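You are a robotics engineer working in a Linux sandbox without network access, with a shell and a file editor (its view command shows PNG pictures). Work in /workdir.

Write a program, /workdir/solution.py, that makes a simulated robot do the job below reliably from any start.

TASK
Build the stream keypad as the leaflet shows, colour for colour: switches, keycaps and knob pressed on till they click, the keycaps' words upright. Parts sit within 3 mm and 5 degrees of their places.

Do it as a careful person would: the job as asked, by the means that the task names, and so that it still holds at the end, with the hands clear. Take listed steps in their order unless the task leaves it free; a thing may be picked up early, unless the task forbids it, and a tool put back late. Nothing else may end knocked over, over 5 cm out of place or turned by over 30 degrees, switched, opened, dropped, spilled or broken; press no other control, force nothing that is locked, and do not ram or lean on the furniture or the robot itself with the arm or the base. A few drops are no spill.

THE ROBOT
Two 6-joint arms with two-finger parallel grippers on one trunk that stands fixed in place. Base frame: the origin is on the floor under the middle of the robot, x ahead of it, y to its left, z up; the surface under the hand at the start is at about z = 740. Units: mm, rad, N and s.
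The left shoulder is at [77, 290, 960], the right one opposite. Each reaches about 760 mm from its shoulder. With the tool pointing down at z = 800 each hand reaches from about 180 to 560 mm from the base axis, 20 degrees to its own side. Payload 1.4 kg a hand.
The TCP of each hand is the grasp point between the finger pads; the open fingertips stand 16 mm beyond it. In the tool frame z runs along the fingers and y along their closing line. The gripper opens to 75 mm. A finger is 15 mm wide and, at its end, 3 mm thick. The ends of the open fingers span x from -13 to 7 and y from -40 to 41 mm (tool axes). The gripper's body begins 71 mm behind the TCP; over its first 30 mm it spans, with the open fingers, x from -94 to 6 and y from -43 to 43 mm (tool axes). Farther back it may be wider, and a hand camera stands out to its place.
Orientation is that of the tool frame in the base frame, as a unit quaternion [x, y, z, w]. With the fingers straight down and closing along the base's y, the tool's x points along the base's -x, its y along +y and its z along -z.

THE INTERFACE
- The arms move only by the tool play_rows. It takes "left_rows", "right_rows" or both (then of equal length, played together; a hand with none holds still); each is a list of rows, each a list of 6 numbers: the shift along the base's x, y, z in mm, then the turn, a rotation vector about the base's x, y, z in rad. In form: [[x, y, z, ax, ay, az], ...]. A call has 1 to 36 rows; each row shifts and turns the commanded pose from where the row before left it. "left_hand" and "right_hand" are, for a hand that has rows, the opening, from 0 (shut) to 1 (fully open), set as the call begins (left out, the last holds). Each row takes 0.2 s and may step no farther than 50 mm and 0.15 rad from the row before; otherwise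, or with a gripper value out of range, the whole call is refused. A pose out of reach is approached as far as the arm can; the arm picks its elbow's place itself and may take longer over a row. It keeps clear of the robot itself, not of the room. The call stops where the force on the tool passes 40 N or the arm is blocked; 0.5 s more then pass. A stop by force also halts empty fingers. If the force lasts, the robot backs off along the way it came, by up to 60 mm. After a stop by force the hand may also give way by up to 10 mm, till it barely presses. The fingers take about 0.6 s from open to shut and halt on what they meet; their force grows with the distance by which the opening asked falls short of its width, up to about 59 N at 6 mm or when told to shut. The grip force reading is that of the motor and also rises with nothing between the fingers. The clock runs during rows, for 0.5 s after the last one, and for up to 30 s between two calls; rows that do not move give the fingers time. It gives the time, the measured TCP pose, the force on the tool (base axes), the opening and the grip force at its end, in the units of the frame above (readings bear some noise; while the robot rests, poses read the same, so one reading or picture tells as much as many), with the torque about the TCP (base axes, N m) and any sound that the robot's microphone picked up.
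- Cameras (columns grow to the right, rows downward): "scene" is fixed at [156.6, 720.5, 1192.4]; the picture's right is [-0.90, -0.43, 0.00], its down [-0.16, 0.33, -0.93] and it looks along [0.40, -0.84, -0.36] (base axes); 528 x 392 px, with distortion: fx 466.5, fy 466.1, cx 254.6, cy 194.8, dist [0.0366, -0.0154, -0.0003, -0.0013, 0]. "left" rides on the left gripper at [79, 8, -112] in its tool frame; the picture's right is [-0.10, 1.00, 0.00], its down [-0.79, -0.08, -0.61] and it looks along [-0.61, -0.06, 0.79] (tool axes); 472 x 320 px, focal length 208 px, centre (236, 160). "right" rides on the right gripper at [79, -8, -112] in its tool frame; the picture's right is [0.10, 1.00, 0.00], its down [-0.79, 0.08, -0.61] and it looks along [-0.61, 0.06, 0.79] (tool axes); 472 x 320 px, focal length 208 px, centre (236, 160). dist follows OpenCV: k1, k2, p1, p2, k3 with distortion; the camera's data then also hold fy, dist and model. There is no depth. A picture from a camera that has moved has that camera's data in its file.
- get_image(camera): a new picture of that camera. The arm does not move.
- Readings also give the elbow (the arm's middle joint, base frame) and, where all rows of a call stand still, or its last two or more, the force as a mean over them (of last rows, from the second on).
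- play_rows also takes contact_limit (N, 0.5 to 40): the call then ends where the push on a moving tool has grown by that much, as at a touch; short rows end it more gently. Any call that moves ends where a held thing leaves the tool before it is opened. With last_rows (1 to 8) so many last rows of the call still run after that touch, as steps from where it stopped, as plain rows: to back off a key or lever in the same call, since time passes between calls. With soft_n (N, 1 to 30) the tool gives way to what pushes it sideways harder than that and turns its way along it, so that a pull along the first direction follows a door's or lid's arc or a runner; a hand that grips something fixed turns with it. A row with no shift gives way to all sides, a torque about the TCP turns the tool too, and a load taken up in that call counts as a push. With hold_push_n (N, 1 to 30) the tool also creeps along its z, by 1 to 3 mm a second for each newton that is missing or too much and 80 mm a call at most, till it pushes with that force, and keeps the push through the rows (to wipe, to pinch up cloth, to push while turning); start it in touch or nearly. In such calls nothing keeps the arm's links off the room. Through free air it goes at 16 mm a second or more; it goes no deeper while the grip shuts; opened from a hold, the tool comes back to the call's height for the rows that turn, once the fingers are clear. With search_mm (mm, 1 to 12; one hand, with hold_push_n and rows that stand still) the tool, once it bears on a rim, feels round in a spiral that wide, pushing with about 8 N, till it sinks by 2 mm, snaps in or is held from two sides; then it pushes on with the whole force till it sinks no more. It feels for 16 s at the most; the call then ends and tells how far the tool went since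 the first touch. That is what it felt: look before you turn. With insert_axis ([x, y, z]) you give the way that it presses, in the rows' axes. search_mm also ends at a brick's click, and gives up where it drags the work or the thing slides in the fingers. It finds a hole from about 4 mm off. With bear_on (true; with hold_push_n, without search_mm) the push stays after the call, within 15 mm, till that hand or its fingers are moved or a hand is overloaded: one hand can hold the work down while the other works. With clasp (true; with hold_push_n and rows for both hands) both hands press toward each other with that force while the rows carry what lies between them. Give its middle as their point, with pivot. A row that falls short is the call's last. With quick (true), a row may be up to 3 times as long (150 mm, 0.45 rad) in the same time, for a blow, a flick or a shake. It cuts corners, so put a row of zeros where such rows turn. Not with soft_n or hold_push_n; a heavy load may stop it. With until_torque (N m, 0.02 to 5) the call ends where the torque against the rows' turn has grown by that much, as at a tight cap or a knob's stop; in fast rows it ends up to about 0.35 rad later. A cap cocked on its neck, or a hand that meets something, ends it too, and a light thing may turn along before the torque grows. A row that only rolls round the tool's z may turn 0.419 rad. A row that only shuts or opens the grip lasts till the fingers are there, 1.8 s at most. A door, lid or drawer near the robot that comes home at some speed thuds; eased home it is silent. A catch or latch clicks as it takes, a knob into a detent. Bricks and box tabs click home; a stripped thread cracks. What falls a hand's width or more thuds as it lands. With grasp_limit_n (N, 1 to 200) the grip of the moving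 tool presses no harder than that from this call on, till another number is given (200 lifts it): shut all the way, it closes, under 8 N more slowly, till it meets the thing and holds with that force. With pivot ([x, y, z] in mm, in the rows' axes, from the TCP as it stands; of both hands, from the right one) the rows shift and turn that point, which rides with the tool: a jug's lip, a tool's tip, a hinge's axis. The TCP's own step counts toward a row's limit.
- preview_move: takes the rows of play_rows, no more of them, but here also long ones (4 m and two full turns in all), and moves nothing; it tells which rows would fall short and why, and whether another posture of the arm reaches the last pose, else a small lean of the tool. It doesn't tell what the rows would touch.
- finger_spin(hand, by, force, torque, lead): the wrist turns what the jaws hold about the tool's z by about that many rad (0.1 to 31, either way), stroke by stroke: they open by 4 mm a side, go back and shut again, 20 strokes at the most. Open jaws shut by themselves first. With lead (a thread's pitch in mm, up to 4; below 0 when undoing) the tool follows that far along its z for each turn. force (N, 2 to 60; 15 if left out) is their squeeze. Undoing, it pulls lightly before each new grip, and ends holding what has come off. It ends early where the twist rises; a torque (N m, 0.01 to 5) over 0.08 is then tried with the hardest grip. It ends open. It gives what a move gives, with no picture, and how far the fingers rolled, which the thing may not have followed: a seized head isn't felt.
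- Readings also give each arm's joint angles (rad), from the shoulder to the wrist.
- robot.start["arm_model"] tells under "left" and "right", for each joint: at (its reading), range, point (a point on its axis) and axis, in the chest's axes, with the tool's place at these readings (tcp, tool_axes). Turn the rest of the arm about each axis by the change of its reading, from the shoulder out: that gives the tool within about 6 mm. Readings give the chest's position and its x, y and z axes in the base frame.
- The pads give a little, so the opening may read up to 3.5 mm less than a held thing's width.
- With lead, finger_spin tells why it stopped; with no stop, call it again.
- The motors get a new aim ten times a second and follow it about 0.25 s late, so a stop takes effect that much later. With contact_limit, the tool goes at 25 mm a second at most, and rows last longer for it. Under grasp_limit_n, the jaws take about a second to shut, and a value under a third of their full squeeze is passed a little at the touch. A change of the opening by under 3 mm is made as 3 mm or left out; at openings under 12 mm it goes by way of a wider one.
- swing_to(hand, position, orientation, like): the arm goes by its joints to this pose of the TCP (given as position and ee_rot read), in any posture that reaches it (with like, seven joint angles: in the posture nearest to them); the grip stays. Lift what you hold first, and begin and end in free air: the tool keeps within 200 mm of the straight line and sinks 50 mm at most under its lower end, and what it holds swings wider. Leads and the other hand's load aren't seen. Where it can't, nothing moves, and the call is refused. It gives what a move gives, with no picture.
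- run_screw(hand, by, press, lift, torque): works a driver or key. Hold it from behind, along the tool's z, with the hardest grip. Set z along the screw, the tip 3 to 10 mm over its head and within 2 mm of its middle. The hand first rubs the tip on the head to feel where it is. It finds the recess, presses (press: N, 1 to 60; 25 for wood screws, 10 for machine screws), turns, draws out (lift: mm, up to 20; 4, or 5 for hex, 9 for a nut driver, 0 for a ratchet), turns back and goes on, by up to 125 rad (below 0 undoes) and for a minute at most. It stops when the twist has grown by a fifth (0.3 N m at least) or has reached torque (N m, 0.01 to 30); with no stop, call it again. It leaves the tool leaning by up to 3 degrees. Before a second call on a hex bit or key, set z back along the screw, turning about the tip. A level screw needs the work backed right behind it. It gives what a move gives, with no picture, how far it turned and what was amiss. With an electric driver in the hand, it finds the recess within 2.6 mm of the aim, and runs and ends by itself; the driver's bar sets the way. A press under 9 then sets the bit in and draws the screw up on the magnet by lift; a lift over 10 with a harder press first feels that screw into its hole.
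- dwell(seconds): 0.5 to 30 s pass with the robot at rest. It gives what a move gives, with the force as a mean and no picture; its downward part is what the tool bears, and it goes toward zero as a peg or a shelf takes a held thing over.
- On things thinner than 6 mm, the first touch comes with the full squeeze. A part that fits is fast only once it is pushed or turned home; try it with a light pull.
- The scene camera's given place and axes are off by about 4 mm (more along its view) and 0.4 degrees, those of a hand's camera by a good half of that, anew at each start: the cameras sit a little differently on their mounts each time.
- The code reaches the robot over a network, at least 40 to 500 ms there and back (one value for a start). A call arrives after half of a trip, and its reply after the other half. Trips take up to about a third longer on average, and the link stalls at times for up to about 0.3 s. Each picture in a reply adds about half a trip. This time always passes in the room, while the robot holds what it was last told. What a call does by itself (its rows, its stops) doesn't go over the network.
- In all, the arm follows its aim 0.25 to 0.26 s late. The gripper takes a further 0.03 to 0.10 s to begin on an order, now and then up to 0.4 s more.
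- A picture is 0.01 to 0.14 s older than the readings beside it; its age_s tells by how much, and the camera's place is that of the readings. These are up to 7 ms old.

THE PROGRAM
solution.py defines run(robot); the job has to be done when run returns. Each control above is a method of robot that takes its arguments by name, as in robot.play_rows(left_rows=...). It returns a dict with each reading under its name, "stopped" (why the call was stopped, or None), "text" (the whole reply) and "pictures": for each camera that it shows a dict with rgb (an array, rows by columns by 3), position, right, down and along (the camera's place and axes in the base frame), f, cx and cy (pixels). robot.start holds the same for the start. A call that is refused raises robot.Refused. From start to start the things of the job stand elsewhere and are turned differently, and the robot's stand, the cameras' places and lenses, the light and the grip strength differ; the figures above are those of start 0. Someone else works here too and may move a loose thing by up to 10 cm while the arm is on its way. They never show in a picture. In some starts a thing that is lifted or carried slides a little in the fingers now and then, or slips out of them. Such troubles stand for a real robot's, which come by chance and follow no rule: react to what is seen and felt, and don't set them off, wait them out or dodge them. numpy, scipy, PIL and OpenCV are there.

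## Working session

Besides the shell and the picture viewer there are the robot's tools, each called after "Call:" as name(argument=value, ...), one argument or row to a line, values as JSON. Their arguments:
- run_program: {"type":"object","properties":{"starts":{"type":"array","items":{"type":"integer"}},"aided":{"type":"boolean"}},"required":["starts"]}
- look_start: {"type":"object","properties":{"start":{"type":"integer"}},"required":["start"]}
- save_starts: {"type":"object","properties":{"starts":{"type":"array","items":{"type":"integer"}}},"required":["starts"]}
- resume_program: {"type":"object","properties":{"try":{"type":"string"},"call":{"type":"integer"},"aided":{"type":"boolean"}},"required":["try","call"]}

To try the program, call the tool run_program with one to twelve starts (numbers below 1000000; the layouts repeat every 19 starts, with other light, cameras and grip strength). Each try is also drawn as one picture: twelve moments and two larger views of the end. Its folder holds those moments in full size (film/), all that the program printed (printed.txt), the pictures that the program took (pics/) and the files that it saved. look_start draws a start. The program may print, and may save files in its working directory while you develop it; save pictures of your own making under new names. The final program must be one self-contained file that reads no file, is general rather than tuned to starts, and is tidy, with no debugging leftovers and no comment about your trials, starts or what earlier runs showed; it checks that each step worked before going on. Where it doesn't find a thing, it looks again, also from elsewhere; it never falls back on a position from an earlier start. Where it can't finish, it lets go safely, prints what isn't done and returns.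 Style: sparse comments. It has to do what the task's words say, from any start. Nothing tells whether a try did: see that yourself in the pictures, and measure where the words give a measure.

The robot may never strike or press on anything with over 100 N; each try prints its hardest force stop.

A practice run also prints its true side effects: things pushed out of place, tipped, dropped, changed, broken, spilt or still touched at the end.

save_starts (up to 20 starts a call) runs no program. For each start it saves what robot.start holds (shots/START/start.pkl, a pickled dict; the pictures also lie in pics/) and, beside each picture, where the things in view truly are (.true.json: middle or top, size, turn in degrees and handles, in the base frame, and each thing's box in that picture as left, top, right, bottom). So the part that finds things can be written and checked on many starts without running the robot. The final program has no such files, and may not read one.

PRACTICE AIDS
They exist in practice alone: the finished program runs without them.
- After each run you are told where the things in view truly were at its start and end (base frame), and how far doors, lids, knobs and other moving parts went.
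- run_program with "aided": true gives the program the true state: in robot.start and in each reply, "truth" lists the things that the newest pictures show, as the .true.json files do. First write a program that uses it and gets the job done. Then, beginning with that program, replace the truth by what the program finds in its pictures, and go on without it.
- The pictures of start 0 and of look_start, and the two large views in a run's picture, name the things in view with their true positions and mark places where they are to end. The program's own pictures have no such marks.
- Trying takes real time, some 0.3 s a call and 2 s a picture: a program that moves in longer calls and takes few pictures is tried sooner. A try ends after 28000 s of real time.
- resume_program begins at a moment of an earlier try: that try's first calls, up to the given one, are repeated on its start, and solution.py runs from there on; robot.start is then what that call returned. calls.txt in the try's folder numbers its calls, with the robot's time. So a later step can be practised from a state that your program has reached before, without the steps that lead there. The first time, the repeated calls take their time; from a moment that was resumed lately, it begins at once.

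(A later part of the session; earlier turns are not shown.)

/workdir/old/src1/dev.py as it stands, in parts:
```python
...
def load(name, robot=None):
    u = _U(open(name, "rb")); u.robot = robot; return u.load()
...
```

```bash
cd /workdir && python - <<'E'
import pickle
L=pickle.load(open('runs/054_start55/log.pkl','rb'))['log']
for i in range(197,205):
    n,kw,r=L[i-1]
    print(i,n,{k:v for k,v in r.items() if k in('time','heard','right_force','right_mean force','right_position','stopped')})
    print('   ',r['text'][:700].replace('\n',' | '))
    t=[x for x in r.get('truth',[]) if 'blue' in str(x.get('name')) and 'switch' in str(x.get('name'))]
    print('   ',t)
E
grep -n "" runs/054_start55/calls.txt | sed -n 195,206p | cut -c1-200
```

```text
197 get_image {'stopped': None}
    taken
    []
198 play_rows {'stopped': None, 'time': 532.1, 'right_position': [468.9, -4.3, 798.7], 'right_force': [-0.3, 0.5, 5.0]}
    time: 532.1 | left_position: [249.1, 377.9, 940.0] | left_ee_rot: [0.014, 0.999, -0.025, -0.015] | left_force: [1.7, 0.9, -0.1] | left_ft_torque: [0.01, -0.01, 0.06] | left_gripper_width: 18.4 | left_gripper_force: 0.0 | left_joint angles: [-0.342, -0.045, 0.0, 2.035, 1.197, 1.534, -0.372] | left_elbow: [68.1, 302.9, 1224.1] | right_position: [468.9, -4.3, 798.7] | right_ee_rot: [-0.032, 0.989, 0.013, 0.144] | right_force: [-0.3, 0.5, 5.0] | right_ft_torque: [-0.05, 0.01, -0.03] | right_gripper_width: 13.3 | right_gripper_force: 55.0 | right_joint angles: [0.628, 0.965, 0.0, 1.121, 0.799, 1.71, 0.545] | right_elbow: [252.0, -161.2, 1110.1] | right joints allow a turn about the tool's z of: [1.396, -2.618] | chest position: [0.
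    []
199 play_rows {'stopped': None, 'time': 534.4, 'right_position': [468.5, -4.0, 796.9], 'right_force': [1.6, 1.5, 4.4], 'right_mean force': [0.3, 0.99, 10.91]}
    time: 534.4 | left_position: [249.0, 377.9, 940.0] | left_ee_rot: [0.014, 0.999, -0.025, -0.015] | left_force: [0.0, 1.9, 0.3] | left_mean force: [0.8, 0.25, -0.11] | left_ft_torque: [0.03, -0.01, 0.05] | left_gripper_width: 18.4 | left_gripper_force: 0.1 | left_joint angles: [-0.342, -0.045, 0.0, 2.035, 1.197, 1.534, -0.372] | left_elbow: [68.1, 302.9, 1224.1] | right_position: [468.5, -4.0, 796.9] | right_ee_rot: [-0.032, 0.989, 0.013, 0.144] | right_force: [1.6, 1.5, 4.4] | right_mean force: [0.3, 0.99, 10.91] | right_ft_torque: [-0.02, -0.03, -0.04] | right_gripper_width: 13.3 | right_gripper_force: 55.2 | right_joint angles: [0.628, 0.967, 0.0, 1.124, 0.794, 1.709, 0.543] | right_elbow: [252.0, -161.2, 1110.1] | right joint
    []
200 get_image {'stopped': None}
    taken
    []
201 play_rows {'stopped': None, 'time': 537.3, 'right_position': [468.2, -1.0, 794.1], 'right_force': [5.7, 3.1, 3.9], 'right_mean force': [4.75, 2.67, 4.11]}
    time: 537.3 | left_position: [249.0, 377.9, 940.0] | left_ee_rot: [0.014, 0.999, -0.025, -0.015] | left_force: [0.9, 0.9, -0.5] | left_mean force: [0.85, -0.09, 0.19] | left_ft_torque: [0.01, 0.02, 0.05] | left_gripper_width: 18.4 | left_gripper_force: 0.1 | left_joint angles: [-0.342, -0.045, 0.0, 2.037, 1.197, 1.534, -0.372] | left_elbow: [68.1, 302.9, 1224.1] | right_position: [468.2, -1.0, 794.1] | right_ee_rot: [-0.032, 0.988, 0.016, 0.149] | right_force: [5.7, 3.1, 3.9] | right_mean force: [4.75, 2.67, 4.11] | right_ft_torque: [0.0, 0.06, 0.03] | right_gripper_width: 13.3 | right_gripper_force: 55.4 | right_joint angles: [0.634, 0.963, 0.0, 1.141, 0.77, 1.714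, 0.552] | right_elbow: [250.9, -159.9, 1111.0] | right joints al
    []
202 play_rows {'stopped': None, 'time': 539.5, 'right_position': [467.2, -1.5, 792.7], 'right_force': [0.8, 0.6, 8.1], 'right_mean force': [2.7, 1.01, 7.82]}
    time: 539.5 | left_position: [248.9, 377.8, 940.0] | left_ee_rot: [0.014, 0.999, -0.025, -0.015] | left_force: [2.0, -0.7, -0.7] | left_mean force: [0.78, 0.15, 0.3] | left_ft_torque: [0.01, -0.01, 0.03] | left_gripper_width: 18.4 | left_gripper_force: 0.1 | left_joint angles: [-0.342, -0.045, 0.0, 2.037, 1.197, 1.534, -0.372] | left_elbow: [68.1, 302.9, 1224.1] | right_position: [467.2, -1.5, 792.7] | right_ee_rot: [-0.031, 0.988, 0.014, 0.148] | right_force: [0.8, 0.6, 8.1] | right_mean force: [2.7, 1.01, 7.82] | right_ft_torque: [-0.02, 0.01, 0.06] | right_gripper_width: 13.3 | right_gripper_force: 55.1 | right_joint angles: [0.634, 0.965, 0.0, 1.145, 0.768, 1.714, 0.553] | right_elbow: [250.9, -160.0, 1110.0] | right joints 
    []
203 play_rows {'stopped': None, 'time': 541.7, 'right_position': [465.9, -2.4, 791.5], 'right_force': [1.3, -0.5, 12.4], 'right_mean force': [1.09, 0.4, 12.9]}
    time: 541.7 | left_position: [248.9, 377.8, 939.9] | left_ee_rot: [0.014, 0.999, -0.025, -0.015] | left_force: [0.7, 0.6, -0.1] | left_mean force: [0.61, -0.25, 0.07] | left_ft_torque: [0.04, 0.01, 0.02] | left_gripper_width: 18.4 | left_gripper_force: 0.1 | left_joint angles: [-0.342, -0.045, 0.0, 2.037, 1.197, 1.534, -0.372] | left_elbow: [68.1, 302.9, 1224.1] | right_position: [465.9, -2.4, 791.5] | right_ee_rot: [-0.031, 0.988, 0.013, 0.148] | right_force: [1.3, -0.5, 12.4] | right_mean force: [1.09, 0.4, 12.9] | right_ft_torque: [0.02, 0.0, 0.07] | right_gripper_width: 13.3 | right_gripper_force: 55.4 | right_joint angles: [0.635, 0.963, 0.0,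 1.154, 0.764, 1.716, 0.553] | right_elbow: [251.1, -160.0, 1111.0] | right joints 
    []
204 play_rows {'stopped': None, 'time': 544.0, 'right_position': [468.7, -1.0, 795.4], 'right_force': [0.4, 1.2, -2.4], 'right_mean force': [1.6, 0.47, -0.26]}
    time: 544.0 | left_position: [248.9, 377.8, 939.9] | left_ee_rot: [0.014, 0.999, -0.025, -0.015] | left_force: [0.2, 0.0, 0.5] | left_mean force: [1.3, 0.02, -0.02] | left_ft_torque: [-0.03, 0.02, 0.02] | left_gripper_width: 18.4 | left_gripper_force: 0.0 | left_joint angles: [-0.342, -0.045, 0.0, 2.037, 1.197, 1.534, -0.372] | left_elbow: [68.1, 302.9, 1224.1] | right_position: [468.7, -1.0, 795.4] | right_ee_rot: [-0.03, 0.988, 0.016, 0.153] | right_force: [0.4, 1.2, -2.4] | right_mean force: [1.6, 0.47, -0.26] | right_ft_torque: [0.06, 0.02, 0.03] | right_gripper_width: 13.3 | right_gripper_force: 55.0 | right_joint angles: [0.634, 0.956, 0.0, 1.152, 0.761, 1.717, 0.553] | right_elbow: [250.0, -160.1, 1111.9] | right joints a
    []
195:195 523.8 s get_image
196:196 527.6 s play_rows
197:197 528.2 s get_image
198:198 532.1 s play_rows
199:199 534.4 s play_rows
200:200 534.8 s get_image
201:201 537.3 s play_rows
202:202 539.5 s play_rows
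203:203 541.7 s play_rows
204:204 544.0 s play_rows
205:205 546.0 s play_rows
206:206 548.6 s play_rows
```

```bash
cd /workdir && awk '$1>=196&&$1<=262' runs/054_start71/out.txt | cut -c1-230
```

```text
200   hover 12 [ 0.5 -0.6  1.2] [-0.9 -0.8  2. ]
202   hover 6 [1.  0.4 0.8] [0.1 0.1 1.4]
204   hover 6 [ 0.  -1.2 -1.1] [-0.9 -0.2  1.4]
206   hover 6 [-0.5 -0.5 -0.1] [ 0.6 -0.6  1.6]
207   landed [0.6 0.3 8.2] [-1.7 -0.4  4.9]
208 STOP left stopped in row 3 (left hand): the force on the tool passed its limit at 40 N (the readings are from after the stop); the commanded pose is now the measured one [-1.8 -0.2  3.7]
208 TROUBLE something slipped out of the left hand ['    return all(self.answer(self.robot.play_rows(**{self.name + "_rows": rows[i:i + 36]}, **options))', '    raise Trouble("something slipped out of the %s hand" % self.name)']
214   seen red switch right [ 529.2 -248.9  763.9] areas [-39.] gains [-271.] margin 6  | ERR [   2.9 -274.   -23.1] dyaw 8 tilt 147/23
216   seen red switch right [ 533.3 -261.7  764.2] areas [-84. -20.] gains [ 290. -242.] margin 18  | ERR [   6.1 -284.5  -22.3] dyaw 25 tilt 141/23
216   lost red [ 529.2 -248.9  763.9]
216   noted red [ 584. -186.    0.] 0.54
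216   noted orange [383.  51.   0.] 0.67
216   noted yellow [374. -21.   0.] 0.54
216   search red [ 530. -246.    0.]
220   seen red keycap right [ 591.7 -184.2  749. ] areas [337.] gains [828.] margin 178 [ 1.5 -0.   0.3  0. ] | ERR [0.4 0.8 0.5] dyaw -1 tilt 0/0
222   seen red keycap right [ 591.6 -184.3  749. ] areas [342. 333.] gains [840. 905.] margin 177 [ 3.2 -0.   0.5  0. ] | ERR [0.4 0.7 0.5] dyaw -0 tilt 0/0
222   noted red [533.  27.   0.] 0.65
222   noted red [527. 126.   0.] 0.52
222   noted red [533.  51.   0.] 0.50
222   search red [ 407. -264.    0.]
224   noted red [557.  66.   0.] 0.70
227   seen red switch left [529.   29.  774.1] areas [140.] gains [1315.] margin 33  | ERR [-1.4  2.1  2.5] dyaw -3 tilt 0/23
229   seen red switch left [530.3  30.5 774.1] areas [142. 181.] gains [1311.  560.] margin 34  | ERR [-0.1  3.5  2.5] dyaw -4 tilt 0/23
229   lost yellow [362. -21. 740.]
229 plan red switch cost 1.6 left direct opening 25.3 hold [ 8.9  0.  20.4] tool z [-0.1 -0.5 -0.8] yaw -97
231   track [ 0.8 -0.6  0. ] 1.0 area 148 gain 480  [(222, 207), (143, 129)] | ERR [0.8 2.7 2.5] dyaw -3 tilt 0/23
231     sighted [-0.5  0.5  0. ]
233   track [ 0.8 -0.2  0. ] 2.0 area 132 gain 342  [(201, 178), (125, 109)] | ERR [1.1 3.1 2.5] dyaw -1 tilt 0/23
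233     sighted [-0.4  0.  -0. ]
233   hover 24 [-1.9 -0.8  1.6] [ 0.5 -0.2  1.2]
235   track [0.7 0.5 0. ] 1.5 area 118 gain 336  [(206, 178), (115, 95)] | ERR [1.5 3.6 2.5] dyaw 1 tilt 0/23
235     sighted [-0.4 -0.3  0. ]
235   hover 18 [-0.   0.6 -0. ] [ 0.5 -0.1  1.2]
236   at part [ 0.7 -0.2 -1.7] [0.4 0.1 1.7]
237   gripped 14.2 [ 0.4 -0.2  2.8]
238   track [ 0.1 -0.1  0. ] -0.1 area 66 gain 357  [(211, 179), (56, 32)] | ERR [1.2 3.1 2.5] dyaw -0 tilt 0/23
238     sighted [ 0.   0.1 -0. ]
238   hold [ 7.6 -0.1 18.7] planned [ 8.9  0.  20.4] turn [ 0.  -0.   0.1] {'board': (211, 179), 'case': (56, 32)}
238   lost red [531.5  30.3 774.1]
243   hover 12 [-0.3 -2.4  1.3] [ 0.  -0.6  1.9]
245   hover 6 [-0.7  0.2  0.1] [ 0.1 -0.9  1.7]
246   landed [-1. -2.  8.] [-1.7 -0.2  6.5]
248   touch [0. 0.] [-0.9 -3.2  7.4] [-2.5 -0.1 12.2] 13.7 {'board': (315, 260), 'case': (161, 151)} TRUE du 1 dv -1 h 1 yaw 89 tilt 30 []
251   landed [ 0.5 -0.3  9.3] [-3.5  0.1  6.8]
253   touch [0. 0.] [ 0.4 -1.3  8.6] [-3.1  0.4 12.2] 12.4 {'board': (320, 252), 'case': (162, 154)} TRUE du 2 dv 1 h 0 yaw 91 tilt 36 []
254 TROUBLE something slipped out of the left hand ['    return all(self.answer(self.robot.play_rows(**{self.name + "_rows": rows[i:i + 36]}, **options))', '    raise Trouble("something slipped out of the %s hand" % self.name)']
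259   seen red switch left [515.9 129.1 763.3] areas [-29.] gains [10.] margin 48  | ERR [-12.4 101.1 -24.3] dyaw -0 tilt 142/31
261   seen red switch left [519.6 116.2 763. ] areas [-67. -30.] gains [ -3. -20.] margin 49  | ERR [ -9.6  92.3 -24.6] dyaw 36 tilt 142/31
261   lost red [515.9 129.1 763.3]
```

```bash
cd /workdir && awk '$1>=178&&$1<=200' runs/054_start71/out.txt | cut -c1-200; echo ...; awk '$1>=262&&$1<=700' runs/054_start71/out.txt | grep -v "sighted\|track\|hover\|noted" | cut -c1-190
```

```text
179   seen red switch right [ 414.3 -203.4  740. ] areas [262.] gains [810.] margin 79  | ERR [1.1 0.6 0.4] dyaw 1 tilt 0/0
181   seen red switch right [ 414.3 -202.3  740. ] areas [264. 245.] gains [816. 700.] margin 76  | ERR [1.2 1.6 0.4] dyaw 1 tilt 0/0
181 plan red switch cost 1.3 left direct opening 25.3 hold [ 8.2  0.  20.4] tool z [ 0.1 -0.6 -0.8] yaw -81
184   track [-0.9 -0.3  0. ] 0.7 area 210 gain 884  [(40, 35), (13, 0)] | ERR [0.3 1.2 0.4] dyaw 1 tilt 0/0
184     sighted [ 0.5  0.4 -0. ]
186   track [-0.8 -0.4  0. ] -0.6 area 172 gain 783  [(40, 33), (16, 0)] | ERR [0.1 1.  0.3] dyaw 1 tilt 0/0
186     sighted [0.5 0.6 0. ]
186   hover 24 [ 5.1 -3.4  7. ] [-0.4  0.8  1.9]
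188   track [-0.1 -0.4  0. ] 0.5 area 161 gain 737  [(37, 29), (15, 0)] | ERR [0.6 1.1 0.4] dyaw 1 tilt 0/0
188     sighted [ 0.1  0.4 -0. ]
188   hover 18 [ 1.6 -1.6  2.9] [-0.9  0.1  1.8]
190   track [-0.1 -0.2  0. ] -1.8 area 154 gain 701  [(38, 28), (15, 0)] | ERR [0.6 1.2 0.3] dyaw -1 tilt 0/0
190     sighted [0.1 0.2 0. ]
190   hover 18 [ 1.3 -0.9  1.8] [-0.3 -0.3  2.1]
192   track [0.7 0.5 0. ] -0.5 area 153 gain 765  [(35, 30), (15, 2)] | ERR [1.4 1.8 0.4] dyaw -1 tilt 0/0
192     sighted [-0.4 -0.2 -0. ]
192   hover 18 [-0.   1.   0.3] [-0.8  0.1  1.5]
193   at part [ 0.3 -0.2  1. ] [-0.4  0.8  1.7]
194   gripped 14.0 [-1.9  1.9  2.8]
195   track [ 0.8 -1.7  0. ] 0.5 area 96 gain 703  [(15, 9), (9, 9)] | ERR [ 0.8 -0.2  0.3] dyaw 0 tilt 0/0
195     sighted [0.  1.6 0. ]
195   hold [ 8.3 -0.1 21.1] planned [ 8.2  0.  20.4] turn [-0.1  0.2 -0.5] {'board': (15, 9), 'case': (9, 9)}
195   lost red [ 414.7 -201.9  740. ]
200   hover 12 [ 0.5 -0.6  1.2] [-0.9 -0.8  2. ]
...
263   seen red keycap left [536.2  34.1 783.2] areas [173.] gains [907.] margin 10 [0. 0. 0. 0.] | ERR [-57.3 214.8  31.9] dyaw -177 tilt 61/0
265   seen red switch left [533.4  29.6 774.1] areas [126. 197.] gains [1221.  741.] margin 19  | ERR [0.  2.7 1.5] dyaw -6 tilt 0/31
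267   seen red switch left [531.6  28.5 774.1] areas [125. 199. 137.] gains [1211.  717. 1384.] margin 8  | ERR [-1.7  1.5  1.5] dyaw -2 tilt 0/31
269   seen red switch left [532.1  27.  774.1] areas [126. 200. 136. 180.] gains [1220.  741. 1436. 1136.] margin 3  | ERR [-1.2  0.1  1.5] dyaw -1 tilt 0/31
272   seen red switch right [536.2  21.8 777.4] areas [124. 200. 145. 188. 217.] gains [1056.  948. 1109. 1084.  629.] margin 1  | ERR [-1.  -4.9  3.8] dyaw 1 tilt 28/31
272 plan red switch cost 1.0 left direct opening 25.3 hold [ 5.  -0.  22.3] tool z [ 0.8 -0.  -0.7] yaw -2
282   at part [-1.2  0.1  0.6] [-0.6 -0.7  2. ]
283   gripped 0.0 [-0.4 -0.2  2. ]
283 TROUBLE the fingers missed the red switch ['    arm, direct = self.take(part, True)', '    raise Trouble("the fingers missed the %s" % part)']
288   seen red switch left [531.4  28.7 774.1] areas [142.] gains [1373.] margin 19  | ERR [-1.7  1.7  1.5] dyaw -4 tilt 0/31
290   seen red switch left [533.4  29.5 774.1] areas [147. 193.] gains [1418.  790.] margin 35  | ERR [0.3 2.6 1.5] dyaw -4 tilt 0/31
290 plan red switch cost 1.1 left direct opening 25.3 hold [ 5.9  0.  22.1] tool z [ 0.4 -0.  -0.9] yaw -6
297   at part [1.  0.3 0.8] [ 0.1 -0.3  2.2]
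298   gripped 13.1 [-0.1 -0.7  3. ]
299   hold [ 6.3 -0.  21.6] planned [ 5.9  0.  22.1] turn [ 0.  -0.1  0. ] {'board': (320, 282), 'case': (168, 162)}
299   lost red [532.3  28.9 774.1]
307   landed [-0.6 -1.8  6. ] [-2.3  0.1  4.7]
309   touch [0. 0.] [-0.2 -1.5  4.6] [-4.4  2.2  9.6] 13.0 {'board': (319, 273), 'case': (167, 157)} TRUE du 0 dv -1 h 0 yaw 90 tilt 28 []
312   landed [-0.3  0.3  5.1] [-2.7  0.1  4.6]
314   touch [0.  0.8] [ 0.  -0.4  4.6] [-3.2  0.7  9.9] 13.0 {'board': (319, 273), 'case': (166, 157)} TRUE du 1 dv 0 h 0 yaw 90 tilt 28 []
317   landed [0.1 1.8 5.6] [ 0.  -0.4  5.3]
319   touch [0.  1.2] [0.1 1.1 4.8] [-0.2 -1.5 12.4] 13.0 {'board': (316, 274), 'case': (166, 156)} TRUE du 1 dv 2 h 1 yaw 90 tilt 27 []
322   landed [-0.3  1.8  5.3] [-2.9  1.   5.2]
324   touch [-0.2  2. ] [-0.1  1.   4.8] [-1.2 -0.   9.8] 13.0 {'board': (317, 275), 'case': (166, 159)} TRUE du 0 dv 2 h 1 yaw 90 tilt 27 []
327   landed [0.1 4.4 6.7] [0.4 0.5 4.7]
329   touch [0. 3.] [0.1 3.9 6.1] [-1.4 -0.2 10.5] 13.0 {'board': (322, 280), 'case': (168, 163)} TRUE du 0 dv 5 h 2 yaw 90 tilt 28 []
332   landed [-1.5 -2.6  8.2] [-1.4 -0.1  5.6]
334   touch [ 0.2 -2.5] [-1.5 -3.3  7.9] [-2.9  1.3 10.9] 13.0 {'board': (327, 277), 'case': (170, 164)} TRUE du -0 dv -3 h 4 yaw 89 tilt 27 []
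337   landed [ 0.6 -1.2  5.1] [-0.7  0.1  3.2]
339   touch [ 0.8 -2.2] [ 0.4 -1.4  4.3] [-0.5 -0.2 10.7] 13.0 {'board': (318, 266), 'case': (168, 158)} TRUE du 1 dv -1 h 0 yaw 90 tilt 27 []
342   landed [-0.2  3.5  5.9] [-1.7  0.7  3.4]
344   touch [-0.8  1.8] [0.1 2.6 5.2] [-1.3 -0.6 10.2] 13.0 {'board': (314, 266), 'case': (169, 161)} TRUE du 1 dv 3 h 1 yaw 90 tilt 27 []
346 put [416.6 260.4 762.3] tool z [ 0.4 -0.  -0.9] part z [-0.  0.  1.]
350   put at [-1.4  0.3  2. ] [-1.6 -0.2  6.2]
355   seen red switch left [423.8 259.5 740. ] areas [235.] gains [715.] margin 81  | ERR [1.2 0.8 0.4] dyaw 1 tilt 0/0
357   seen red switch left [424. 260. 740.] areas [234. 263.] gains [709. 803.] margin 113  | ERR [1.3 1.3 0.4] dyaw 0 tilt 0/0
357 plan red switch cost 1.0 left direct opening 25.3 hold [ 3.9 -0.  22.3] tool z [-0.  -0.3 -1. ] yaw -96
364   at part [0.1 0.5 0.1] [-0.7 -0.9  1.9]
365   gripped 13.1 [-0.4 -0.6  3.1]
366   hold [ 4.1 -0.  22.2] planned [ 3.9 -0.  22.3] turn [ 0.2  0.2 -0. ] {'board': (98, 88), 'case': (0, 0)}
366   lost red [424.6 260.4 740. ]
377   landed [0.8 1.9 5.3] [ 0.4 -0.6  2.8]
379   touch [0. 0.] [1.  2.  5.3] [-0.9  0.3  9.3] 13.1 {'board': (282, 250), 'case': (167, 154)} TRUE du 2 dv 3 h 5 yaw -180 tilt 1 []
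382   landed [-0.1 -0.5  4.3] [-0.7 -0.6  2. ]
384   touch [ 0.  -0.2] [-0.2 -1.   1.5] [ 0.6 -1.3  9. ] 13.1 {'board': (269, 244), 'case': (166, 155)} TRUE du 0 dv 0 h 1 yaw -180 tilt 0 []
385   press 7 True [-5.   3.4  7.9] 13.1 []
386   press 13 True [-0.9  1.1 14.6] 13.1 ['snap']
387   pressed [ 1.  -1.   1.2] TRUE du 0 dv -1 h 0 yaw -180 tilt 0
390 MOUNTED red switch ['snap'] TRUE du 0 dv 0 h 0 yaw -180 tilt 0
390 CKPT redswitch 390 cpu 100
392   seen yellow keycap left [363.9   4.1 740. ] areas [449.] gains [1059.] margin 188 [1.5 0.  0.1 0. ] | ERR [1.3 0.2 0.5] dyaw 1 tilt 0/0
394   seen yellow keycap left [362.8   3.2 740. ] areas [454. 443.] gains [1067. 1294.] margin 171 [ 3.  -0.   0.3 -0. ] | ERR [ 0.5 -0.6  0.5] dyaw 0 tilt 0/0
394   lost orange [374.  42. 740.]
394   lost blue [398.  90. 740.]
396   seen yellow switch left [548.2 220.1 749. ] areas [293.] gains [831.] margin 85  | ERR [-0.   1.3  0.4] dyaw 0 tilt 0/0
398   seen yellow switch left [548.6 220.2 749. ] areas [286. 252.] gains [878. 851.] margin 85  | ERR [0.2 1.3 0.4] dyaw 1 tilt 0/0
398   lost blue [572. 306. 740.]
398 plan yellow switch cost 1.2 left direct opening 25.3 hold [ 5.9 -0.  22.1] tool z [ 0.4  0.2 -0.9] yaw 30
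405   at part [0.8 1.2 0.4] [0.8 0.8 1.6]
406   gripped 13.0 [-0.1 -0.4  2.6]
407   hold [ 7.6 -0.  22. ] planned [ 5.9 -0.  22.1] turn [-0.1  0.1  0.2] {'board': (178, 143), 'case': (0, 0)}
407   lost yellow [547.9 220.2 749. ]
415   landed [-0.1 -0.1  2.8] [-0.1 -0.5  1.8]
417   touch [-0.1 -0.5] [-0.  -0.5  1.3] [-1.5  0.2  8.9] 13.0 {'board': (308, 271), 'case': (162, 144)} TRUE du 0 dv 0 h 1 yaw -180 tilt 0 []
418   press 7 True [ 4.5 -2.4  6.2] 13.0 []
419   press 13 True [ 2.3 -1.2  9.8] 13.0 []
420   press 19 True [ 1.1 -0.1 15.5] 13.0 ['snap']
421   pressed [ 1.1 -0.   2.2] TRUE du 0 dv 0 h 0 yaw -180 tilt 0
424 MOUNTED yellow switch ['snap'] TRUE du 0 dv 0 h 0 yaw -180 tilt 0
424 CKPT yellowswitch 424 cpu 108
426   seen blue keycap left [417.3  81.8 740. ] areas [329.] gains [996.] margin 208 [2.2 0.  0.7 0. ] | ERR [1.4 1.1 0.5] dyaw -1 tilt 0/0
428   seen blue keycap left [417.   81.6 740. ] areas [330. 367.] gains [ 993. 1120.] margin 217 [4.2 0.  1.4 0. ] | ERR [1.2 1.1 0.5] dyaw 0 tilt 0/0
430   seen blue switch left [580.3 213.4 749. ] areas [189.] gains [639.] margin 127  | ERR [-0.7  1.3  0.4] dyaw -0 tilt 0/0
432   seen blue switch left [580.7 214.3 749. ] areas [195. 226.] gains [645. 687.] margin 123  | ERR [-0.3  2.   0.4] dyaw 0 tilt 0/0
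432 plan blue switch cost 1.3 left direct opening 25.3 hold [ 5.9  0.  22.1] tool z [ 0.4 -0.2 -0.9] yaw -29
439   at part [ 1.   1.2 -0.1] [-0.8 -0.5  0.8]
440   gripped 13.1 [ 0.  -0.3  3.2]
441   hold [ 6.6  0.1 21.9] planned [ 5.9  0.  22.1] turn [-0.3  0.2 -0.2] {'board': (205, 182), 'case': (57, 45)}
441   lost blue [581.3 215.5 749. ]
451   landed [-0.1 -1.2  2.7] [-1.6  0.1  1.4]
453   touch [-0.1 -0.5] [-0.2 -1.2  1.3] [-0.7 -0.5  8.2] 13.1 {'board': (295, 243), 'case': (154, 132)} TRUE du 0 dv -0 h 1 yaw -1 tilt 1 []
454   press 7 True [-3.3  2.5  8.2] 13.1 []
455   press 13 True [-0.5  1.  13.3] 13.0 []
456   press 19 True [-0.3  0.6 20.3] 13.1 ['snap']
457   pressed [ 0.5 -0.9  1. ] TRUE du 0 dv -0 h 0 yaw -1 tilt 0
460 MOUNTED blue switch ['snap'] TRUE du 0 dv -0 h 0 yaw -1 tilt 0
460 CKPT blueswitch 460 cpu 117
463   seen green switch right [ 476.7 -218.1  749. ] areas [164.] gains [534.] margin 40  | ERR [0.2 1.4 0.4] dyaw -0 tilt 0/0
465   seen green switch right [ 477.  -217.8  749. ] areas [159. 198.] gains [526. 496.] margin 55  | ERR [0.1 1.8 0.4] dyaw -0 tilt 0/0
465   lost green [ 479. -267.  740.]
465 plan green switch cost 2.6 right direct opening 25.3 hold [ 4.8  0.  25.2] tool z [ 0.2  0.2 -1. ] yaw 45
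476   at part [ 0.1 -0.7  0.7] [-1.1  0.6  0.9]
477   gripped 2.7 [0.3 0.2 4.7]
477 TROUBLE the fingers missed the green switch ['    arm, direct = self.take(part, True)', '    raise Trouble("the fingers missed the %s" % part)']
482   seen green switch right [ 478.  -218.2  749. ] areas [163.] gains [542.] margin 49  | ERR [-0.1  1.3  0.4] dyaw -0 tilt 0/0
484   seen green switch right [ 478.1 -218.5  749. ] areas [161. 242.] gains [532. 727.] margin 62  | ERR [0.  1.  0.4] dyaw -1 tilt 0/0
484   lost teal [ 401. -156.  740.]
484 plan green switch cost 2.8 right direct opening 25.3 hold [ 7.2 -0.  24.9] tool z [ 0.3  0.3 -0.9] yaw 45
493   at part [-0.1 -0.2  0.1] [-1.2 -0.4  2.5]
494   gripped 12.8 [0.5 0.2 2.8]
495   hold [ 8.2 -0.1 24.3] planned [ 7.2 -0.  24.9] turn [ 0.1  0.2 -0.1] {'board': (143, 128), 'case': (19, 14)}
495   lost green [ 477.8 -219.2  749. ]
507   landed [0.4 0.1 5.5] [-1.6  1.   2.8]
508 TROUBLE something slipped out of the right hand ['    return all(self.answer(self.robot.play_rows(**{self.name + "_rows": rows[i:i + 36]}, **options))', '    raise Trouble("something sli
511   search green [524. -42.   0.]
515   seen green keycap right [534.  -43.3 785.1] areas [88.] gains [198.] margin 3 [0. 0. 0. 0.] | ERR [ 114.9 -244.6   34.6] dyaw 127 tilt 180/0
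517   seen green switch right [529.9 -44.7 774.1] areas [ 86. 173.] gains [715. 411.] margin 31  | ERR [ 0.3 -0.3  2.5] dyaw 4 tilt 0/27
517   lost red [533.  60. 749.]
517 plan green switch cost 0.8 right direct opening 25.3 hold [ 3.9  0.  22.3] tool z [ 0.3  0.  -1. ] yaw 1
530   at part [ 0.8 -0.4  1.3] [-1.7 -0.8  1.7]
531 STOP right stopped in row 1 (right hand): the force on the tool passed its limit at 40 N (the readings are from after the stop); the commanded pose is now the measured one [-0.8 -0.3  4.
531   gripped 9.2 [-0.8 -0.3  4.6]
531 TROUBLE the fingers missed the green switch ['    arm, direct = self.take(part, True)', '    raise Trouble("the fingers missed the %s" % part)']
536   seen green switch right [528.4 -44.  774.1] areas [106.] gains [657.] margin 27  | ERR [-0.1 -0.7  2.5] dyaw -3 tilt 0/24
538   seen green switch right [528.5 -44.2 774.1] areas [102. 199.] gains [652. 489.] margin 43  | ERR [-0.2 -1.1  2.5] dyaw 3 tilt 0/24
538   lost yellow [365.  18. 740.]
538 plan green switch cost 1.1 right direct opening 25.3 hold [ 5.9  0.  22.1] tool z [-0.   0.4 -0.9] yaw -269
547   at part [0.8 1.2 1.7] [0.2 0.5 1.4]
548   at part [-0.8 -0.4  0.3] [-1.6 -0.3  0.9]
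549   gripped 0.0 [-0.3 -0.2  2.5]
549 TROUBLE the fingers missed the green switch ['    arm, direct = self.take(part, True)', '    raise Trouble("the fingers missed the %s" % part)']
554   seen green switch right [530.8 -43.  774.1] areas [83.] gains [242.] margin 21  | ERR [3.1 1.  0.5] dyaw -5 tilt 0/20
556   seen green switch right [528.  -45.1 774.1] areas [ 77. 168.] gains [342. 557.] margin 30  | ERR [ 0.3 -1.1  0.5] dyaw 5 tilt 0/20
556 plan green switch cost 0.9 right direct opening 25.3 hold [ 3.9 -0.  22.3] tool z [ 0.3 -0.1 -1. ] yaw -16
565   at part [0.1 0.5 0.9] [-0.7  0.5  1.7]
566   gripped 13.0 [0.3 0.8 3.6]
567   hold [ 5.8 -0.4 22.8] planned [ 3.9 -0.  22.3] turn [0.2 0.2 0.1] {'board': (240, 215), 'case': (162, 115)}
567   lost green [529.5 -42.9 774.1]
575   landed [-0.6 -0.3  3.8] [0.1 0.2 5.4]
577   touch [0. 0.] [-0.3 -0.5  4.2] [-1.8 -0.5  9.2] 13.0 {'board': (253, 242), 'case': (160, 108)} TRUE du 1 dv -0 h 1 yaw -89 tilt 17 []
580   landed [1.  0.1 7.8] [-3.  -1.1  6.8]
582   touch [0.  1.2] [ 1.4 -0.   7.3] [ 0.5  1.3 12.1] 13.0 {'board': (264, 245), 'case': (158, 111)} TRUE du 2 dv -0 h 4 yaw -89 tilt 17 []
585   landed [-0.3  2.9  7.4] [-2.  -0.3  4.2]
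587   touch [0.  1.5] [0.1 2.7 5.1] [ 0.6  1.5 11.2] 13.0 {'board': (258, 238), 'case': (160, 112)} TRUE du 0 dv 3 h 2 yaw -89 tilt 17 []
590   landed [ 1.  -2.7  7.6] [-6.7 -3.   3.8]
592   touch [-0.2  0.8] [ 1.4 -2.8  7. ] [ 1.1  1.4 13.1] 13.0 {'board': (254, 243), 'case': (160, 108)} TRUE du 2 dv -3 h 4 yaw -89 tilt 16 []
595   landed [-1.   0.4  7.3] [-1.3 -0.5  3.9]
597   touch [-0.2  0.8] [-0.   0.3  4. ] [-3.4 -0.8 10.2] 13.0 {'board': (245, 232), 'case': (158, 109)} TRUE du 0 dv 1 h 1 yaw -89 tilt 17 []
600   landed [-1.1 -2.8  6.7] [-4.4 -1.7  4.4]
602   touch [-0.5 -2.2] [-0.1 -2.7  6. ] [-6.3 -3.3  9.6] 13.0 {'board': (257, 243), 'case': (160, 109)} TRUE du 1 dv -2 h 3 yaw -89 tilt 17 []
605   landed [-1.9  1.4  7.7] [0.4 0.2 5. ]
607   touch [-0.8  1.2] [-1.7  1.5  6.8] [-0.7  0.2 11.4] 13.0 {'board': (264, 255), 'case': (160, 111)} TRUE du -2 dv 2 h 4 yaw -89 tilt 16 []
610   landed [-0.6  2.   6.6] [-0.4  1.2  5.2]
612   touch [0.5 1.5] [0.1 1.9 4.3] [-3.9 -1.3  9.4] 13.0 {'board': (251, 233), 'case': (159, 107)} TRUE du 0 dv 2 h 2 yaw -89 tilt 16 []
614 put [358.9 -80.4 763.5] tool z [ 0.2  0.2 -1. ] part z [0. 0. 1.]
616   lost teal [ 401. -126.  740.]
618   put at [0.6 0.1 2.1] [-0.1  0.1  6.8]
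623   seen green switch right [361.2 -79.7 740. ] areas [213.] gains [653.] margin 88  | ERR [0.4 0.9 0.4] dyaw -0 tilt 0/0
625   seen green switch right [361.1 -80.2 740. ] areas [214. 242.] gains [663. 680.] margin 69  | ERR [0.4 0.3 0.4] dyaw -1 tilt 0/0
625 plan green switch cost 0.9 right direct opening 25.3 hold [ 5.9  0.  22.1] tool z [ 0.3  0.3 -0.9] yaw 37
636   at part [-0.1  0.7  0.4] [-0.9  0.7  2.2]
637   gripped 13.3 [-0.4  0.6  3.4]
638   hold [ 6.1 -0.1 22.3] planned [ 5.9  0.  22.1] turn [0.3 0.4 0.3] {'board': (27, 23), 'case': (68, 34)}
638   lost green [362.4 -78.9 740. ]
648   landed [ 1.3 -3.1  4.2] [-2.4 -0.1  4.4]
650   touch [0. 0.] [ 1.4 -2.7  4.3] [-2.7 -0.6  9.8] 13.1 {'board': (321, 285), 'case': (156, 127)} TRUE du 2 dv -2 h 5 yaw -90 tilt 0 []
653   landed [-0.9 -0.2  4.4] [0.  0.2 1.7]
655   touch [0. 0.] [ 0.2 -0.2  0.5] [-0.1  0.7  8.6] 13.1 {'board': (315, 276), 'case': (155, 120)} TRUE du 1 dv -0 h 1 yaw -90 tilt 0 []
656   press 7 True [3.9 2.5 5.4] 13.1 []
657   press 13 True [ 3.6  1.9 10.5] 13.1 []
658   press 19 True [-0.1 -0.5 14. ] 13.1 ['snap']
659   pressed [-0.9 -0.   2. ] TRUE du 1 dv -0 h 0 yaw -90 tilt 1
662 MOUNTED green switch ['snap'] TRUE du 1 dv -0 h 0 yaw -90 tilt 0
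662 CKPT greenswitch 662 cpu 158
664   seen purple switch right [400.7 -18.3 740. ] areas [189.] gains [644.] margin 63  | ERR [0.5 0.3 0.4] dyaw -0 tilt 0/0
666   seen purple switch right [401.  -18.4 740. ] areas [189. 227.] gains [640. 651.] margin 72  | ERR [1.  0.1 0.4] dyaw -0 tilt 0/0
666 plan purple switch cost 0.6 right direct opening 25.3 hold [ 3.9 -0.  22.3] tool z [ 0.1  0.3 -1. ] yaw 63
673   at part [0.6 0.8 1.2] [0.4 0.8 1.7]
674   gripped 13.1 [-0.6 -0.3  3.4]
675   hold [ 4.3 -0.  22.9] planned [ 3.9 -0.  22.3] turn [-0.1  0.1 -0.4] {'board': (29, 29), 'case': (60, 53)}
675   lost purple [401.2 -18.6 740. ]
683   landed [-0.8 -0.5  3.5] [0.2 0.3 2.1]
685   touch [ 0.1 -0.1] [ 0.1 -0.5  0.7] [-0.4  0.1 10.1] 13.1 {'board': (217, 203), 'case': (146, 103)} TRUE du 1 dv -0 h 1 yaw -180 tilt 0 []
686   press 7 True [5.5 2.7 5.9] 13.1 []
687   press 13 True [2.  1.1 9.2] 13.1 []
688   press 19 True [ 1.1  0.1 14.2] 13.1 ['snap']
689   pressed [-1.1 -0.3  1.9] TRUE du 1 dv -0 h 0 yaw -180 tilt 1
692 MOUNTED purple switch ['snap'] TRUE du 1 dv -0 h 0 yaw -180 tilt 0
692 CKPT purpleswitch 692 cpu 162
695   seen orange keycap left [375.2  80.2 740. ] areas [437.] gains [1144.] margin 187 [ 1.5 -0.   0.5 -0. ] | ERR [1.6 0.7 0.5] dyaw 0 tilt 0/0
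697   seen orange keycap left [374.9  79.1 740. ] areas [443. 420.] gains [1158. 1196.] margin 175 [ 2.9 -0.   1.1 -0. ] | ERR [ 1.7 -0.4  0.5] dyaw 0 tilt 0/0
699   seen orange switch left [344.1 155.  740. ] areas [247.] gains [639.] margin 74  | ERR [0.9 0.1 0.4] dyaw 0 tilt 0/0
```

```bash
cd /workdir && cat src/solid.py
```

```text
class Solid:
    """A stack of convex pieces about z, each given as rings of half width and height, with a socket underneath if
    none is grey. The fingers take it down to low above its bottom. Over the case, its bottom meets its seat's rim
    at entry and clicks home at seat, and it then stands up to top."""

    def __init__(self, name, sides, pieces, grey, rests, width, low, entry, seat, top):
        self.name, self.sides, self.width, self.low = name, sides, width, low
        self.entry, self.seat, self.top = entry, seat, top
        turns = (np.arange(sides) + 0.5) * 2 * np.pi / sides
        corner = np.c_[np.cos(turns), np.sin(turns)] / (np.cos(np.pi / 4) if sides == 4 else 1)
        points, self.faces, self.span, self.grey, i = [], [], [], [], np.arange(sides)
        for number, rings in enumerate(pieces):
            first, n = len(points), len(self.faces)
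            points += [(*(c * half), z) for half, z in rings for c in corner]
            self.faces += [first + i[::-1], first + sides * (len(rings) - 1) + i]
            for ring in range(first, first + sides * (len(rings) - 1), sides):
                self.faces += [ring + np.array([k, (k + 1) % sides, (k + 1) % sides + sides, k + sides]) for k in i]
            self.span += [(rings[0][1] + rings[-1][1]) / 2] * (len(self.faces) - n)
            self.grey += [number in grey] * (len(self.faces) - n)
        self.socket = None if grey else len(self.faces)
        self.word = len(self.faces) + 1 if name == "keycap" else None
        self.faces += [len(points) + i[::-1]] * (not grey) + self.faces[1:2] * (name == "keycap")
        points += [(*(c * 2.6), 0) for c in corner if not grey]
        for column in (self.span, self.grey):
            column += column[:1] * (len(self.faces) - len(column))
        self.points, self.span, self.grey = np.array(points), np.array(self.span), np.array(self.grey)
        self.rests = np.array(rests) * DEG
        a, b, c = (self.points[[f[k] for f in self.faces]] for k in range(3))
        self.normals = np.cross(b - a, c - b)
        self.normals /= np.linalg.norm(self.normals, axis=1, keepdims=True) + 1e-9
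        self.levels = (self.normals * a).sum(1)
        self.half, self.height = max(half for rings in pieces for half, _ in rings), self.points[:, 2].max()
        self.middle = UP * self.height / 2

    def showing(self, eye):
        """The faces that look toward eye, from the back to the front."""
        order = np.argsort(-np.abs(self.span - eye[2]), kind="stable")
        return order[(self.normals @ eye > self.levels)[order]]


SWITCH = Solid("switch", 4, [[(7, 0), (7, 4.8)], [(7.65, 4.8), (7.65, 5.6)], [(7.27, 5.6), (7.05, 11.6), (6.1, 12.3)],
                             [(3.4, 12.3), (3.4, 12.5)], [(1.3, 12.5), (1.3, 16.7)]], (0, 3), (0, 97), 14.2, 7.3, 5, 0, 12.3)
KEYCAP = Solid("keycap", 4, [[(8.75, 0), (7.45, 11)]], (), (0, 97, 180), 16.8, 3.2, 16.5, 12, 23)
KNOB = Solid("knob", 16, [[(11.3, 0), (11.3, 15.6), (10.4, 16.7)]], (), (0, 90, 180), 21.2, 6, 14, 2, 18.7)
LEAFLET = ([(c, SWITCH, u) for c, u in zip(("red", "yellow", "blue", "green", "purple", "orange"), SOCKETS)]
           + [(c, KEYCAP, u) for c, u in zip(("white", "green", "orange", "red", "blue", "yellow"), SOCKETS)]
           + [("teal", KNOB, SHAFT)])
SEATS = {(colour, solid): u for colour, solid, u in LEAFLET}


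HUES = {"red": 1, "orange": 21, "yellow": 45, "green": 135, "teal": 178, "blue": 221, "purple": 272}


def tinted(image, colour):
    """How clearly each pixel has one of the HUES, from 0 to 1."""
    hue, saturation, value = cv2.split(cv2.cvtColor(image, cv2.COLOR_RGB2HSV))
    off = np.abs((hue[..., None] - np.float32(list(HUES.values())) + 180) % 360 - 180)
    own = (off.argmin(-1) == list(HUES).index(colour)) & (off.min(-1) < 28)
    return own * np.clip((value * (saturation - 0.24) - 2) / (0.14 * value + 2), 0, 1)


class Part:
    """A small part: p is the middle of its bottom, and a keycap's word stands upright along its y."""

    def __init__(self, colour, p):
        self.colour, self.p, self.R, self.solid, self.known = colour, np.array(p, float), np.eye(3), KNOB, False
        self.word, self.tries = np.zeros(4), 0

    def __str__(self):
        return "%s %s" % (self.colour, self.solid.name)

    def middle(self):
        return self.p + self.R @ self.solid.middle

    def points(self):
        return self.solid.points @ self.R.T + self.p


class Patch:
    """The piece of a picture round a part of some colour, with which drawings of a solid are compared."""
    FINE = 3

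    def __init__(self, view, colour, middle, hidden, radius=15):
        pixels = view.pixel(middle + radius * np.r_[view.axes.T, -view.axes.T])
        self.low = np.floor(pixels.min(0) - 4).astype(int).clip(0, view.size - 8)
        high = np.ceil(pixels.max(0) + 4).astype(int).clip(self.low + 8, view.size)
        window = np.s_[self.low[1]:high[1], self.low[0]:high[0]]
        self.view, self.image, self.free = view, view.image[window], (hidden[window] == 0).astype(np.float32)
        self.colour, self.white, self.scale = colour, colour == "white", view.f[0] / np.linalg.norm(middle - view.at)
        light = np.log(self.image.min(2) + 8)
        bright = np.clip((light - np.median(light) - 0.1) / 0.2, 0, 1)
        own = np.zeros_like(light) if self.white else tinted(self.image, colour) * self.free
        tint = np.einsum("yx,yxc->c", own, self.image) + 1e-3
        self.tint, self.plain = tint / tint.max(), self.free * (1 - cv2.dilate(own, None))
        if self.white:
            bright = cv2.morphologyEx(bright, cv2.MORPH_CLOSE, np.ones((5, 5)))
            gains = 0.3 * bright, 2 * bright - 1
        else:
            gains = 2 * own - 1, own + np.maximum(own, bright) - 1
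        self.gains = (np.dstack(gains) * self.free[..., None]).astype(np.float32)

    def match(self, solid, p, R, reach):
        """The pixel shift at which the solid's sides and top best cover its colour, and the area that they explain."""
        top = solid.normals @ R[2] > 0.6
        shades = np.c_[~solid.grey & ~top, ~solid.grey & top, top * 0, top * 0] * 255
        drawn, n = self.draw(solid, p, R, shades)[..., :2] / 255, int(reach * self.scale)
        score = cv2.matchTemplate(np.pad(self.gains, ((n, n), (n, n), (0, 0))), drawn, cv2.TM_CCORR)
        return np.array(cv2.minMaxLoc(score)[3]) - n, score.max() / self.scale ** 2

    def draw(self, solid, p, R, colours):
        h, w = self.free.shape
        canvas = np.zeros((h * self.FINE, w * self.FINE, 4), np.uint8)

        def project(points):
            pixels = self.view.pixel(points @ R.T + p) - self.low
            return np.round(((pixels + 0.5) * self.FINE - 0.5).clip(-2000, 2000) * 16).astype(np.int32)

        corners = project(solid.points)
        for k in solid.showing((self.view.at - p) @ R):
            for face in project(bars(self.colour)) if k == solid.word else [corners[solid.faces[k]]]:
                cv2.fillConvexPoly(canvas, face, colours[k].tolist(), shift=4)
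        canvas = cv2.resize(canvas.astype(np.float32), (w, h), interpolation=cv2.INTER_AREA)
        return cv2.GaussianBlur(canvas, (5, 5), 0.7)

    def allowed(self, colours, grey, glossy):
        """The nearest colours that faces can have: grey, or the part's tint with some glare."""
        light = colours.mean(1, keepdims=True)
        if self.white:
            return light + (colours - light).clip(-0.1 * light, 0.1 * light)
        chroma = self.tint - self.tint.mean()
        share = (colours @ chroma / (chroma @ chroma + 1e-6))[:, None]
        full = light / self.tint.mean()
        share = share.clip(full * np.where(grey | glossy, 0, 0.7)[:, None], full * np.where(grey, 0.15, 1.4)[:, None])
        return light + share * chroma

    def paint(self, solid, p, R, weight, spread):
        """Finds the colours of the faces and of the ground that best explain the picture."""
        faces = solid.showing((self.view.at - p) @ R)
        shares = []
        for k in range(0, len(faces), 4):
            colours = np.zeros((len(solid.faces), 4))
            colours[faces[k:k + 4], np.arange(len(faces[k:k + 4]))] = 255
            shares.append(self.draw(solid, p, R, colours) / 255)
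        shares = np.concatenate(shares, 2)[..., :len(faces)]
        self.filled = shares.sum(2)
        outside = self.plain * (1 - self.filled).clip(0, 1) ** 12 + 1e-6
        stack = np.dstack([self.image * outside[..., None], outside])
        stack = cv2.GaussianBlur(stack, (0, 0), spread) + 0.01 * cv2.blur(stack, (31, 31))
        self.ground = stack[..., :3] / stack[..., 3:]
        A, w = shares.reshape(-1, len(faces)), weight.reshape(-1, 1)
        rest = (self.image - (1 - self.filled[..., None]) * self.ground).reshape(-1, 3)
        mean = (w * self.filled.reshape(-1, 1) * rest).sum(0) / ((w.ravel() * self.filled.ravel() ** 2).sum() + 1e-6)
        best = np.linalg.solve(A.T @ (A * w) + 0.3 * np.eye(len(faces)), A.T @ (rest * w) + 0.3 * mean).clip(1, 255)
        self.colours = np.tile(np.r_[mean, 255], (len(solid.faces), 1))
        glossy = (solid.normals[faces] @ R[2] > 0.6) | (faces == solid.word)
        self.colours[faces, :3] = self.allowed(best, solid.grey[faces], glossy)

    def miss(self, solid, p, R):
        drawn = self.draw(solid, p, R, self.colours)
        return self.image - drawn[..., :3] - (1 - drawn[..., 3:] / 255) * self.ground


class Fit:
    """A solid that rests on a floor, fitted to patches. It moves along ways, each a shift and a turn of one
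    standard deviation, and has a place of its own in each patch, within slack."""

    def __init__(self, patches, solid, middle, R, floor, ways, slack=4.0):
        self.patches, self.solid, self.floor, self.axes, self.doubt = patches, solid, floor, R, 0
        self.first, self.weights = np.tile(middle, (len(patches), 1)), [patch.free for patch in patches]
        self.x, self.ways = np.zeros(len(ways) + 2 * len(patches)), np.zeros((len(patches), len(ways) + 2 * len(patches), 6))
        self.ways[:, :len(ways)] = ways
        for i in range(len(patches)):
            self.ways[i, len(ways) + 2 * i:][:2] = np.eye(6)[:2] * slack

    def pose(self, i, probe=0):
        d = self.x @ self.ways[i] + probe
        R = rot(d[3:]) @ self.axes
        p = self.first[i] + d[:3] - R @ self.solid.middle
        return np.r_[p[:2], self.floor - (self.solid.points @ R[2]).min()], R

    def align(self, reach):
        self.areas = []
        for i, patch in enumerate(self.patches):
            p, R = self.pose(i)
            shift, area = patch.match(self.solid, p, R, reach)
            middle = p + R @ self.solid.middle
            self.first[i] += patch.view.on_level(patch.view.pixel(middle) + shift, middle[2]) - middle
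            self.areas.append(area)
        self.area = np.mean(self.areas)
        return self

    def read(self):
        """The word's scores for each quarter turn."""
        if self.solid is not KEYCAP:
            return np.zeros(4)
        return sum(read_word(patch.view, patch.colour, *self.pose(i))[0] for i, patch in enumerate(self.patches))

    def turn_to_word(self):
        self.axes = self.axes @ rot(UP * self.read().argmax() * np.pi / 2)
        return self

    def refine(self, rounds):
        probes = np.diag([0.3, 0.3, 0.3, 0.04, 0.04, 0.04])
        for k in range(rounds + 1):
            A, b, self.cost, self.gain = np.eye(len(self.x)), self.x.copy(), 0, []
            for i, (patch, ways) in enumerate(zip(self.patches, self.ways)):
                patch.paint(self.solid, *self.pose(i), self.weights[i], 4.0 if k < rounds / 2 else 2.5)
                miss = patch.miss(self.solid, *self.pose(i))
                size, bare = ((d ** 2).sum(2) / (0.15 * patch.image.mean() + 6) ** 2 for d in (miss, patch.image - patch.ground))
                self.gain.append(float((patch.free * np.log((1 + bare) / (1 + size))).sum()) / patch.scale ** 2)
                self.weights[i] = patch.free / (1 + size / 3)
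                self.cost += float((patch.free * np.log1p(size)).sum()) / patch.scale ** 2 / len(self.patches)
                if k < rounds:
                    used = probes[np.abs(ways).max(0) > 0]
                    J = [(patch.miss(self.solid, *self.pose(i, e)) - patch.miss(self.solid, *self.pose(i, -e))).ravel()
                         / (2 * e.sum()) for e in used]
                    J = ways @ np.sign(used).T @ J / 25
                    Jw = J * np.repeat(self.weights[i].ravel(), 3)
                    A, b = A + Jw @ J.T, b + Jw @ miss.ravel() / 25
            if k < rounds:
                step = 1.4 * np.linalg.solve(A, b)
                self.x = self.x - step / max(1, np.linalg.norm(step @ self.ways * [1, 1, 1, 8, 8, 8], axis=1).max() / 1.5)
        self.poses = [self.pose(i) for i in range(len(self.patches))]
        self.p, self.R = np.mean([p for p, _ in self.poses], 0), self.poses[0][1]
        self.word = self.read()
        self.merit = self.align(0).area - 0.1 * self.cost - self.doubt + self.marks() / len(self.patches)
        return self

    def marks(self):
        """How much it speaks for this pose that the word and the socket show, or against it that they do not."""
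        solid, score = self.solid, 80 * self.word[0]
        for patch, (p, R) in zip(self.patches, self.poses):
            facing = np.clip(unit(patch.view.at - p) @ R[:, 2] * np.array([4, -4]) - 1.2, 0, 1)
            score -= 40 * facing[0] * (solid is KEYCAP)
            if solid.socket:
                shade = patch.colours[solid.socket, :3].sum() / patch.colours[0, :3].sum()
                score += facing[1] * np.clip(200 * (0.8 - shade), -35, 45)
        return score
```

```bash
cd /workdir && grep -n "pop" runs/05[0-4]*/out.txt | cut -c1-200 | head -20; n=$(grep "MOUNTED purple switch" runs/054_start55/out.txt | awk '{print $1}'); awk -v n=$n '$1>=n-36&&$1<=n' runs/054_start55/out.txt | grep -v "sighted\|track" | cut -c1-200
```

```text
runs/051_start42/out.txt:211:290   press 8 True [-4.9  2.5 10.5] 7.0 ['snap', 'pop']
runs/051_start42/out.txt:212:291   press 14 True [-2.4  1.3 15.9] 7.0 ['snap', 'pop', 'snap']
runs/051_start42/out.txt:213:293 MOUNTED blue switch ['snap', 'pop', 'snap'] TRUE du 1 dv 1 h 0 yaw 179 tilt 0
runs/054_start55/out.txt:468:574   press 8 True [ 0.7  0.7 10.8] 6.5 ['snap', 'pop']
runs/054_start55/out.txt:469:575   press 14 True [ 0.5  0.2 15.9] 6.5 ['snap', 'pop', 'snap']
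runs/054_start55/out.txt:470:577 MOUNTED purple switch ['snap', 'pop', 'snap'] TRUE du 1 dv 0 h 0 yaw -90 tilt 0
runs/054_start72/out.txt:248:312 MOUNTED green switch ['snap', 'pop', 'snap'] TRUE du 1 dv -0 h 0 yaw -180 tilt 0
542   hover 12 [-0.2 -0.1  0.2] [-0.3  1.1  2.4]
544   hover 6 [ 1.2 -0.5  2.2] [0.4 1.1 1.9]
546   hover 6 [0.5 0.3 0.4] [0.2 0.3 0.6]
547   landed [ 0.8 -0.5  3.7] [-1.2  0.7  4.5]
549   touch [-0.2 -0.5] [ 0.2 -1.2  3.4] [-1.6  0.1  9.3] 14.3 {'board': (284, 207), 'case': (136, 96)} TRUE du 1 dv 0 h 3 yaw -88 tilt 0 []
552   landed [0.8 0.  4.7] [-0.6  0.1  4.7]
554   touch [-0.2  0.5] [ 0.2 -1.3  2.5] [-0.8  0.5  8.6] 14.3 {'board': (280, 202), 'case': (136, 90)} TRUE du 1 dv 0 h 2 yaw -88 tilt 1 []
555   press 7 True [-0.6  0.4 12.7] 14.3 []
556   press 13 True [-1.4 -0.6 16.9] 14.3 ['snap']
557   pressed [-0.7 -0.7  1.7] TRUE du -0 dv 0 h 1 yaw -89 tilt 0
564   hover 12 [-2.5 -1.1 -1.4] [-0.2 -0.5  1.6]
566   hover 7 [-1.4 -2.1 -1.2] [-2.6 -0.2  1. ]
568   hover 7 [0.5 0.  1.5] [-0.7 -0.9  2. ]
570   hover 7 [0.8 1.6 0.1] [0.1 0.  2.2]
572   hover 7 [0.8 0.5 0.2] [-1.1  0.8  0.3]
574   press 8 True [ 0.7  0.7 10.8] 6.5 ['snap', 'pop']
575   press 14 True [ 0.5  0.2 15.9] 6.5 ['snap', 'pop', 'snap']
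577 MOUNTED purple switch ['snap', 'pop', 'snap'] TRUE du 1 dv 0 h 0 yaw -90 tilt 0
577 CKPT purpleswitch 577 cpu 129
```

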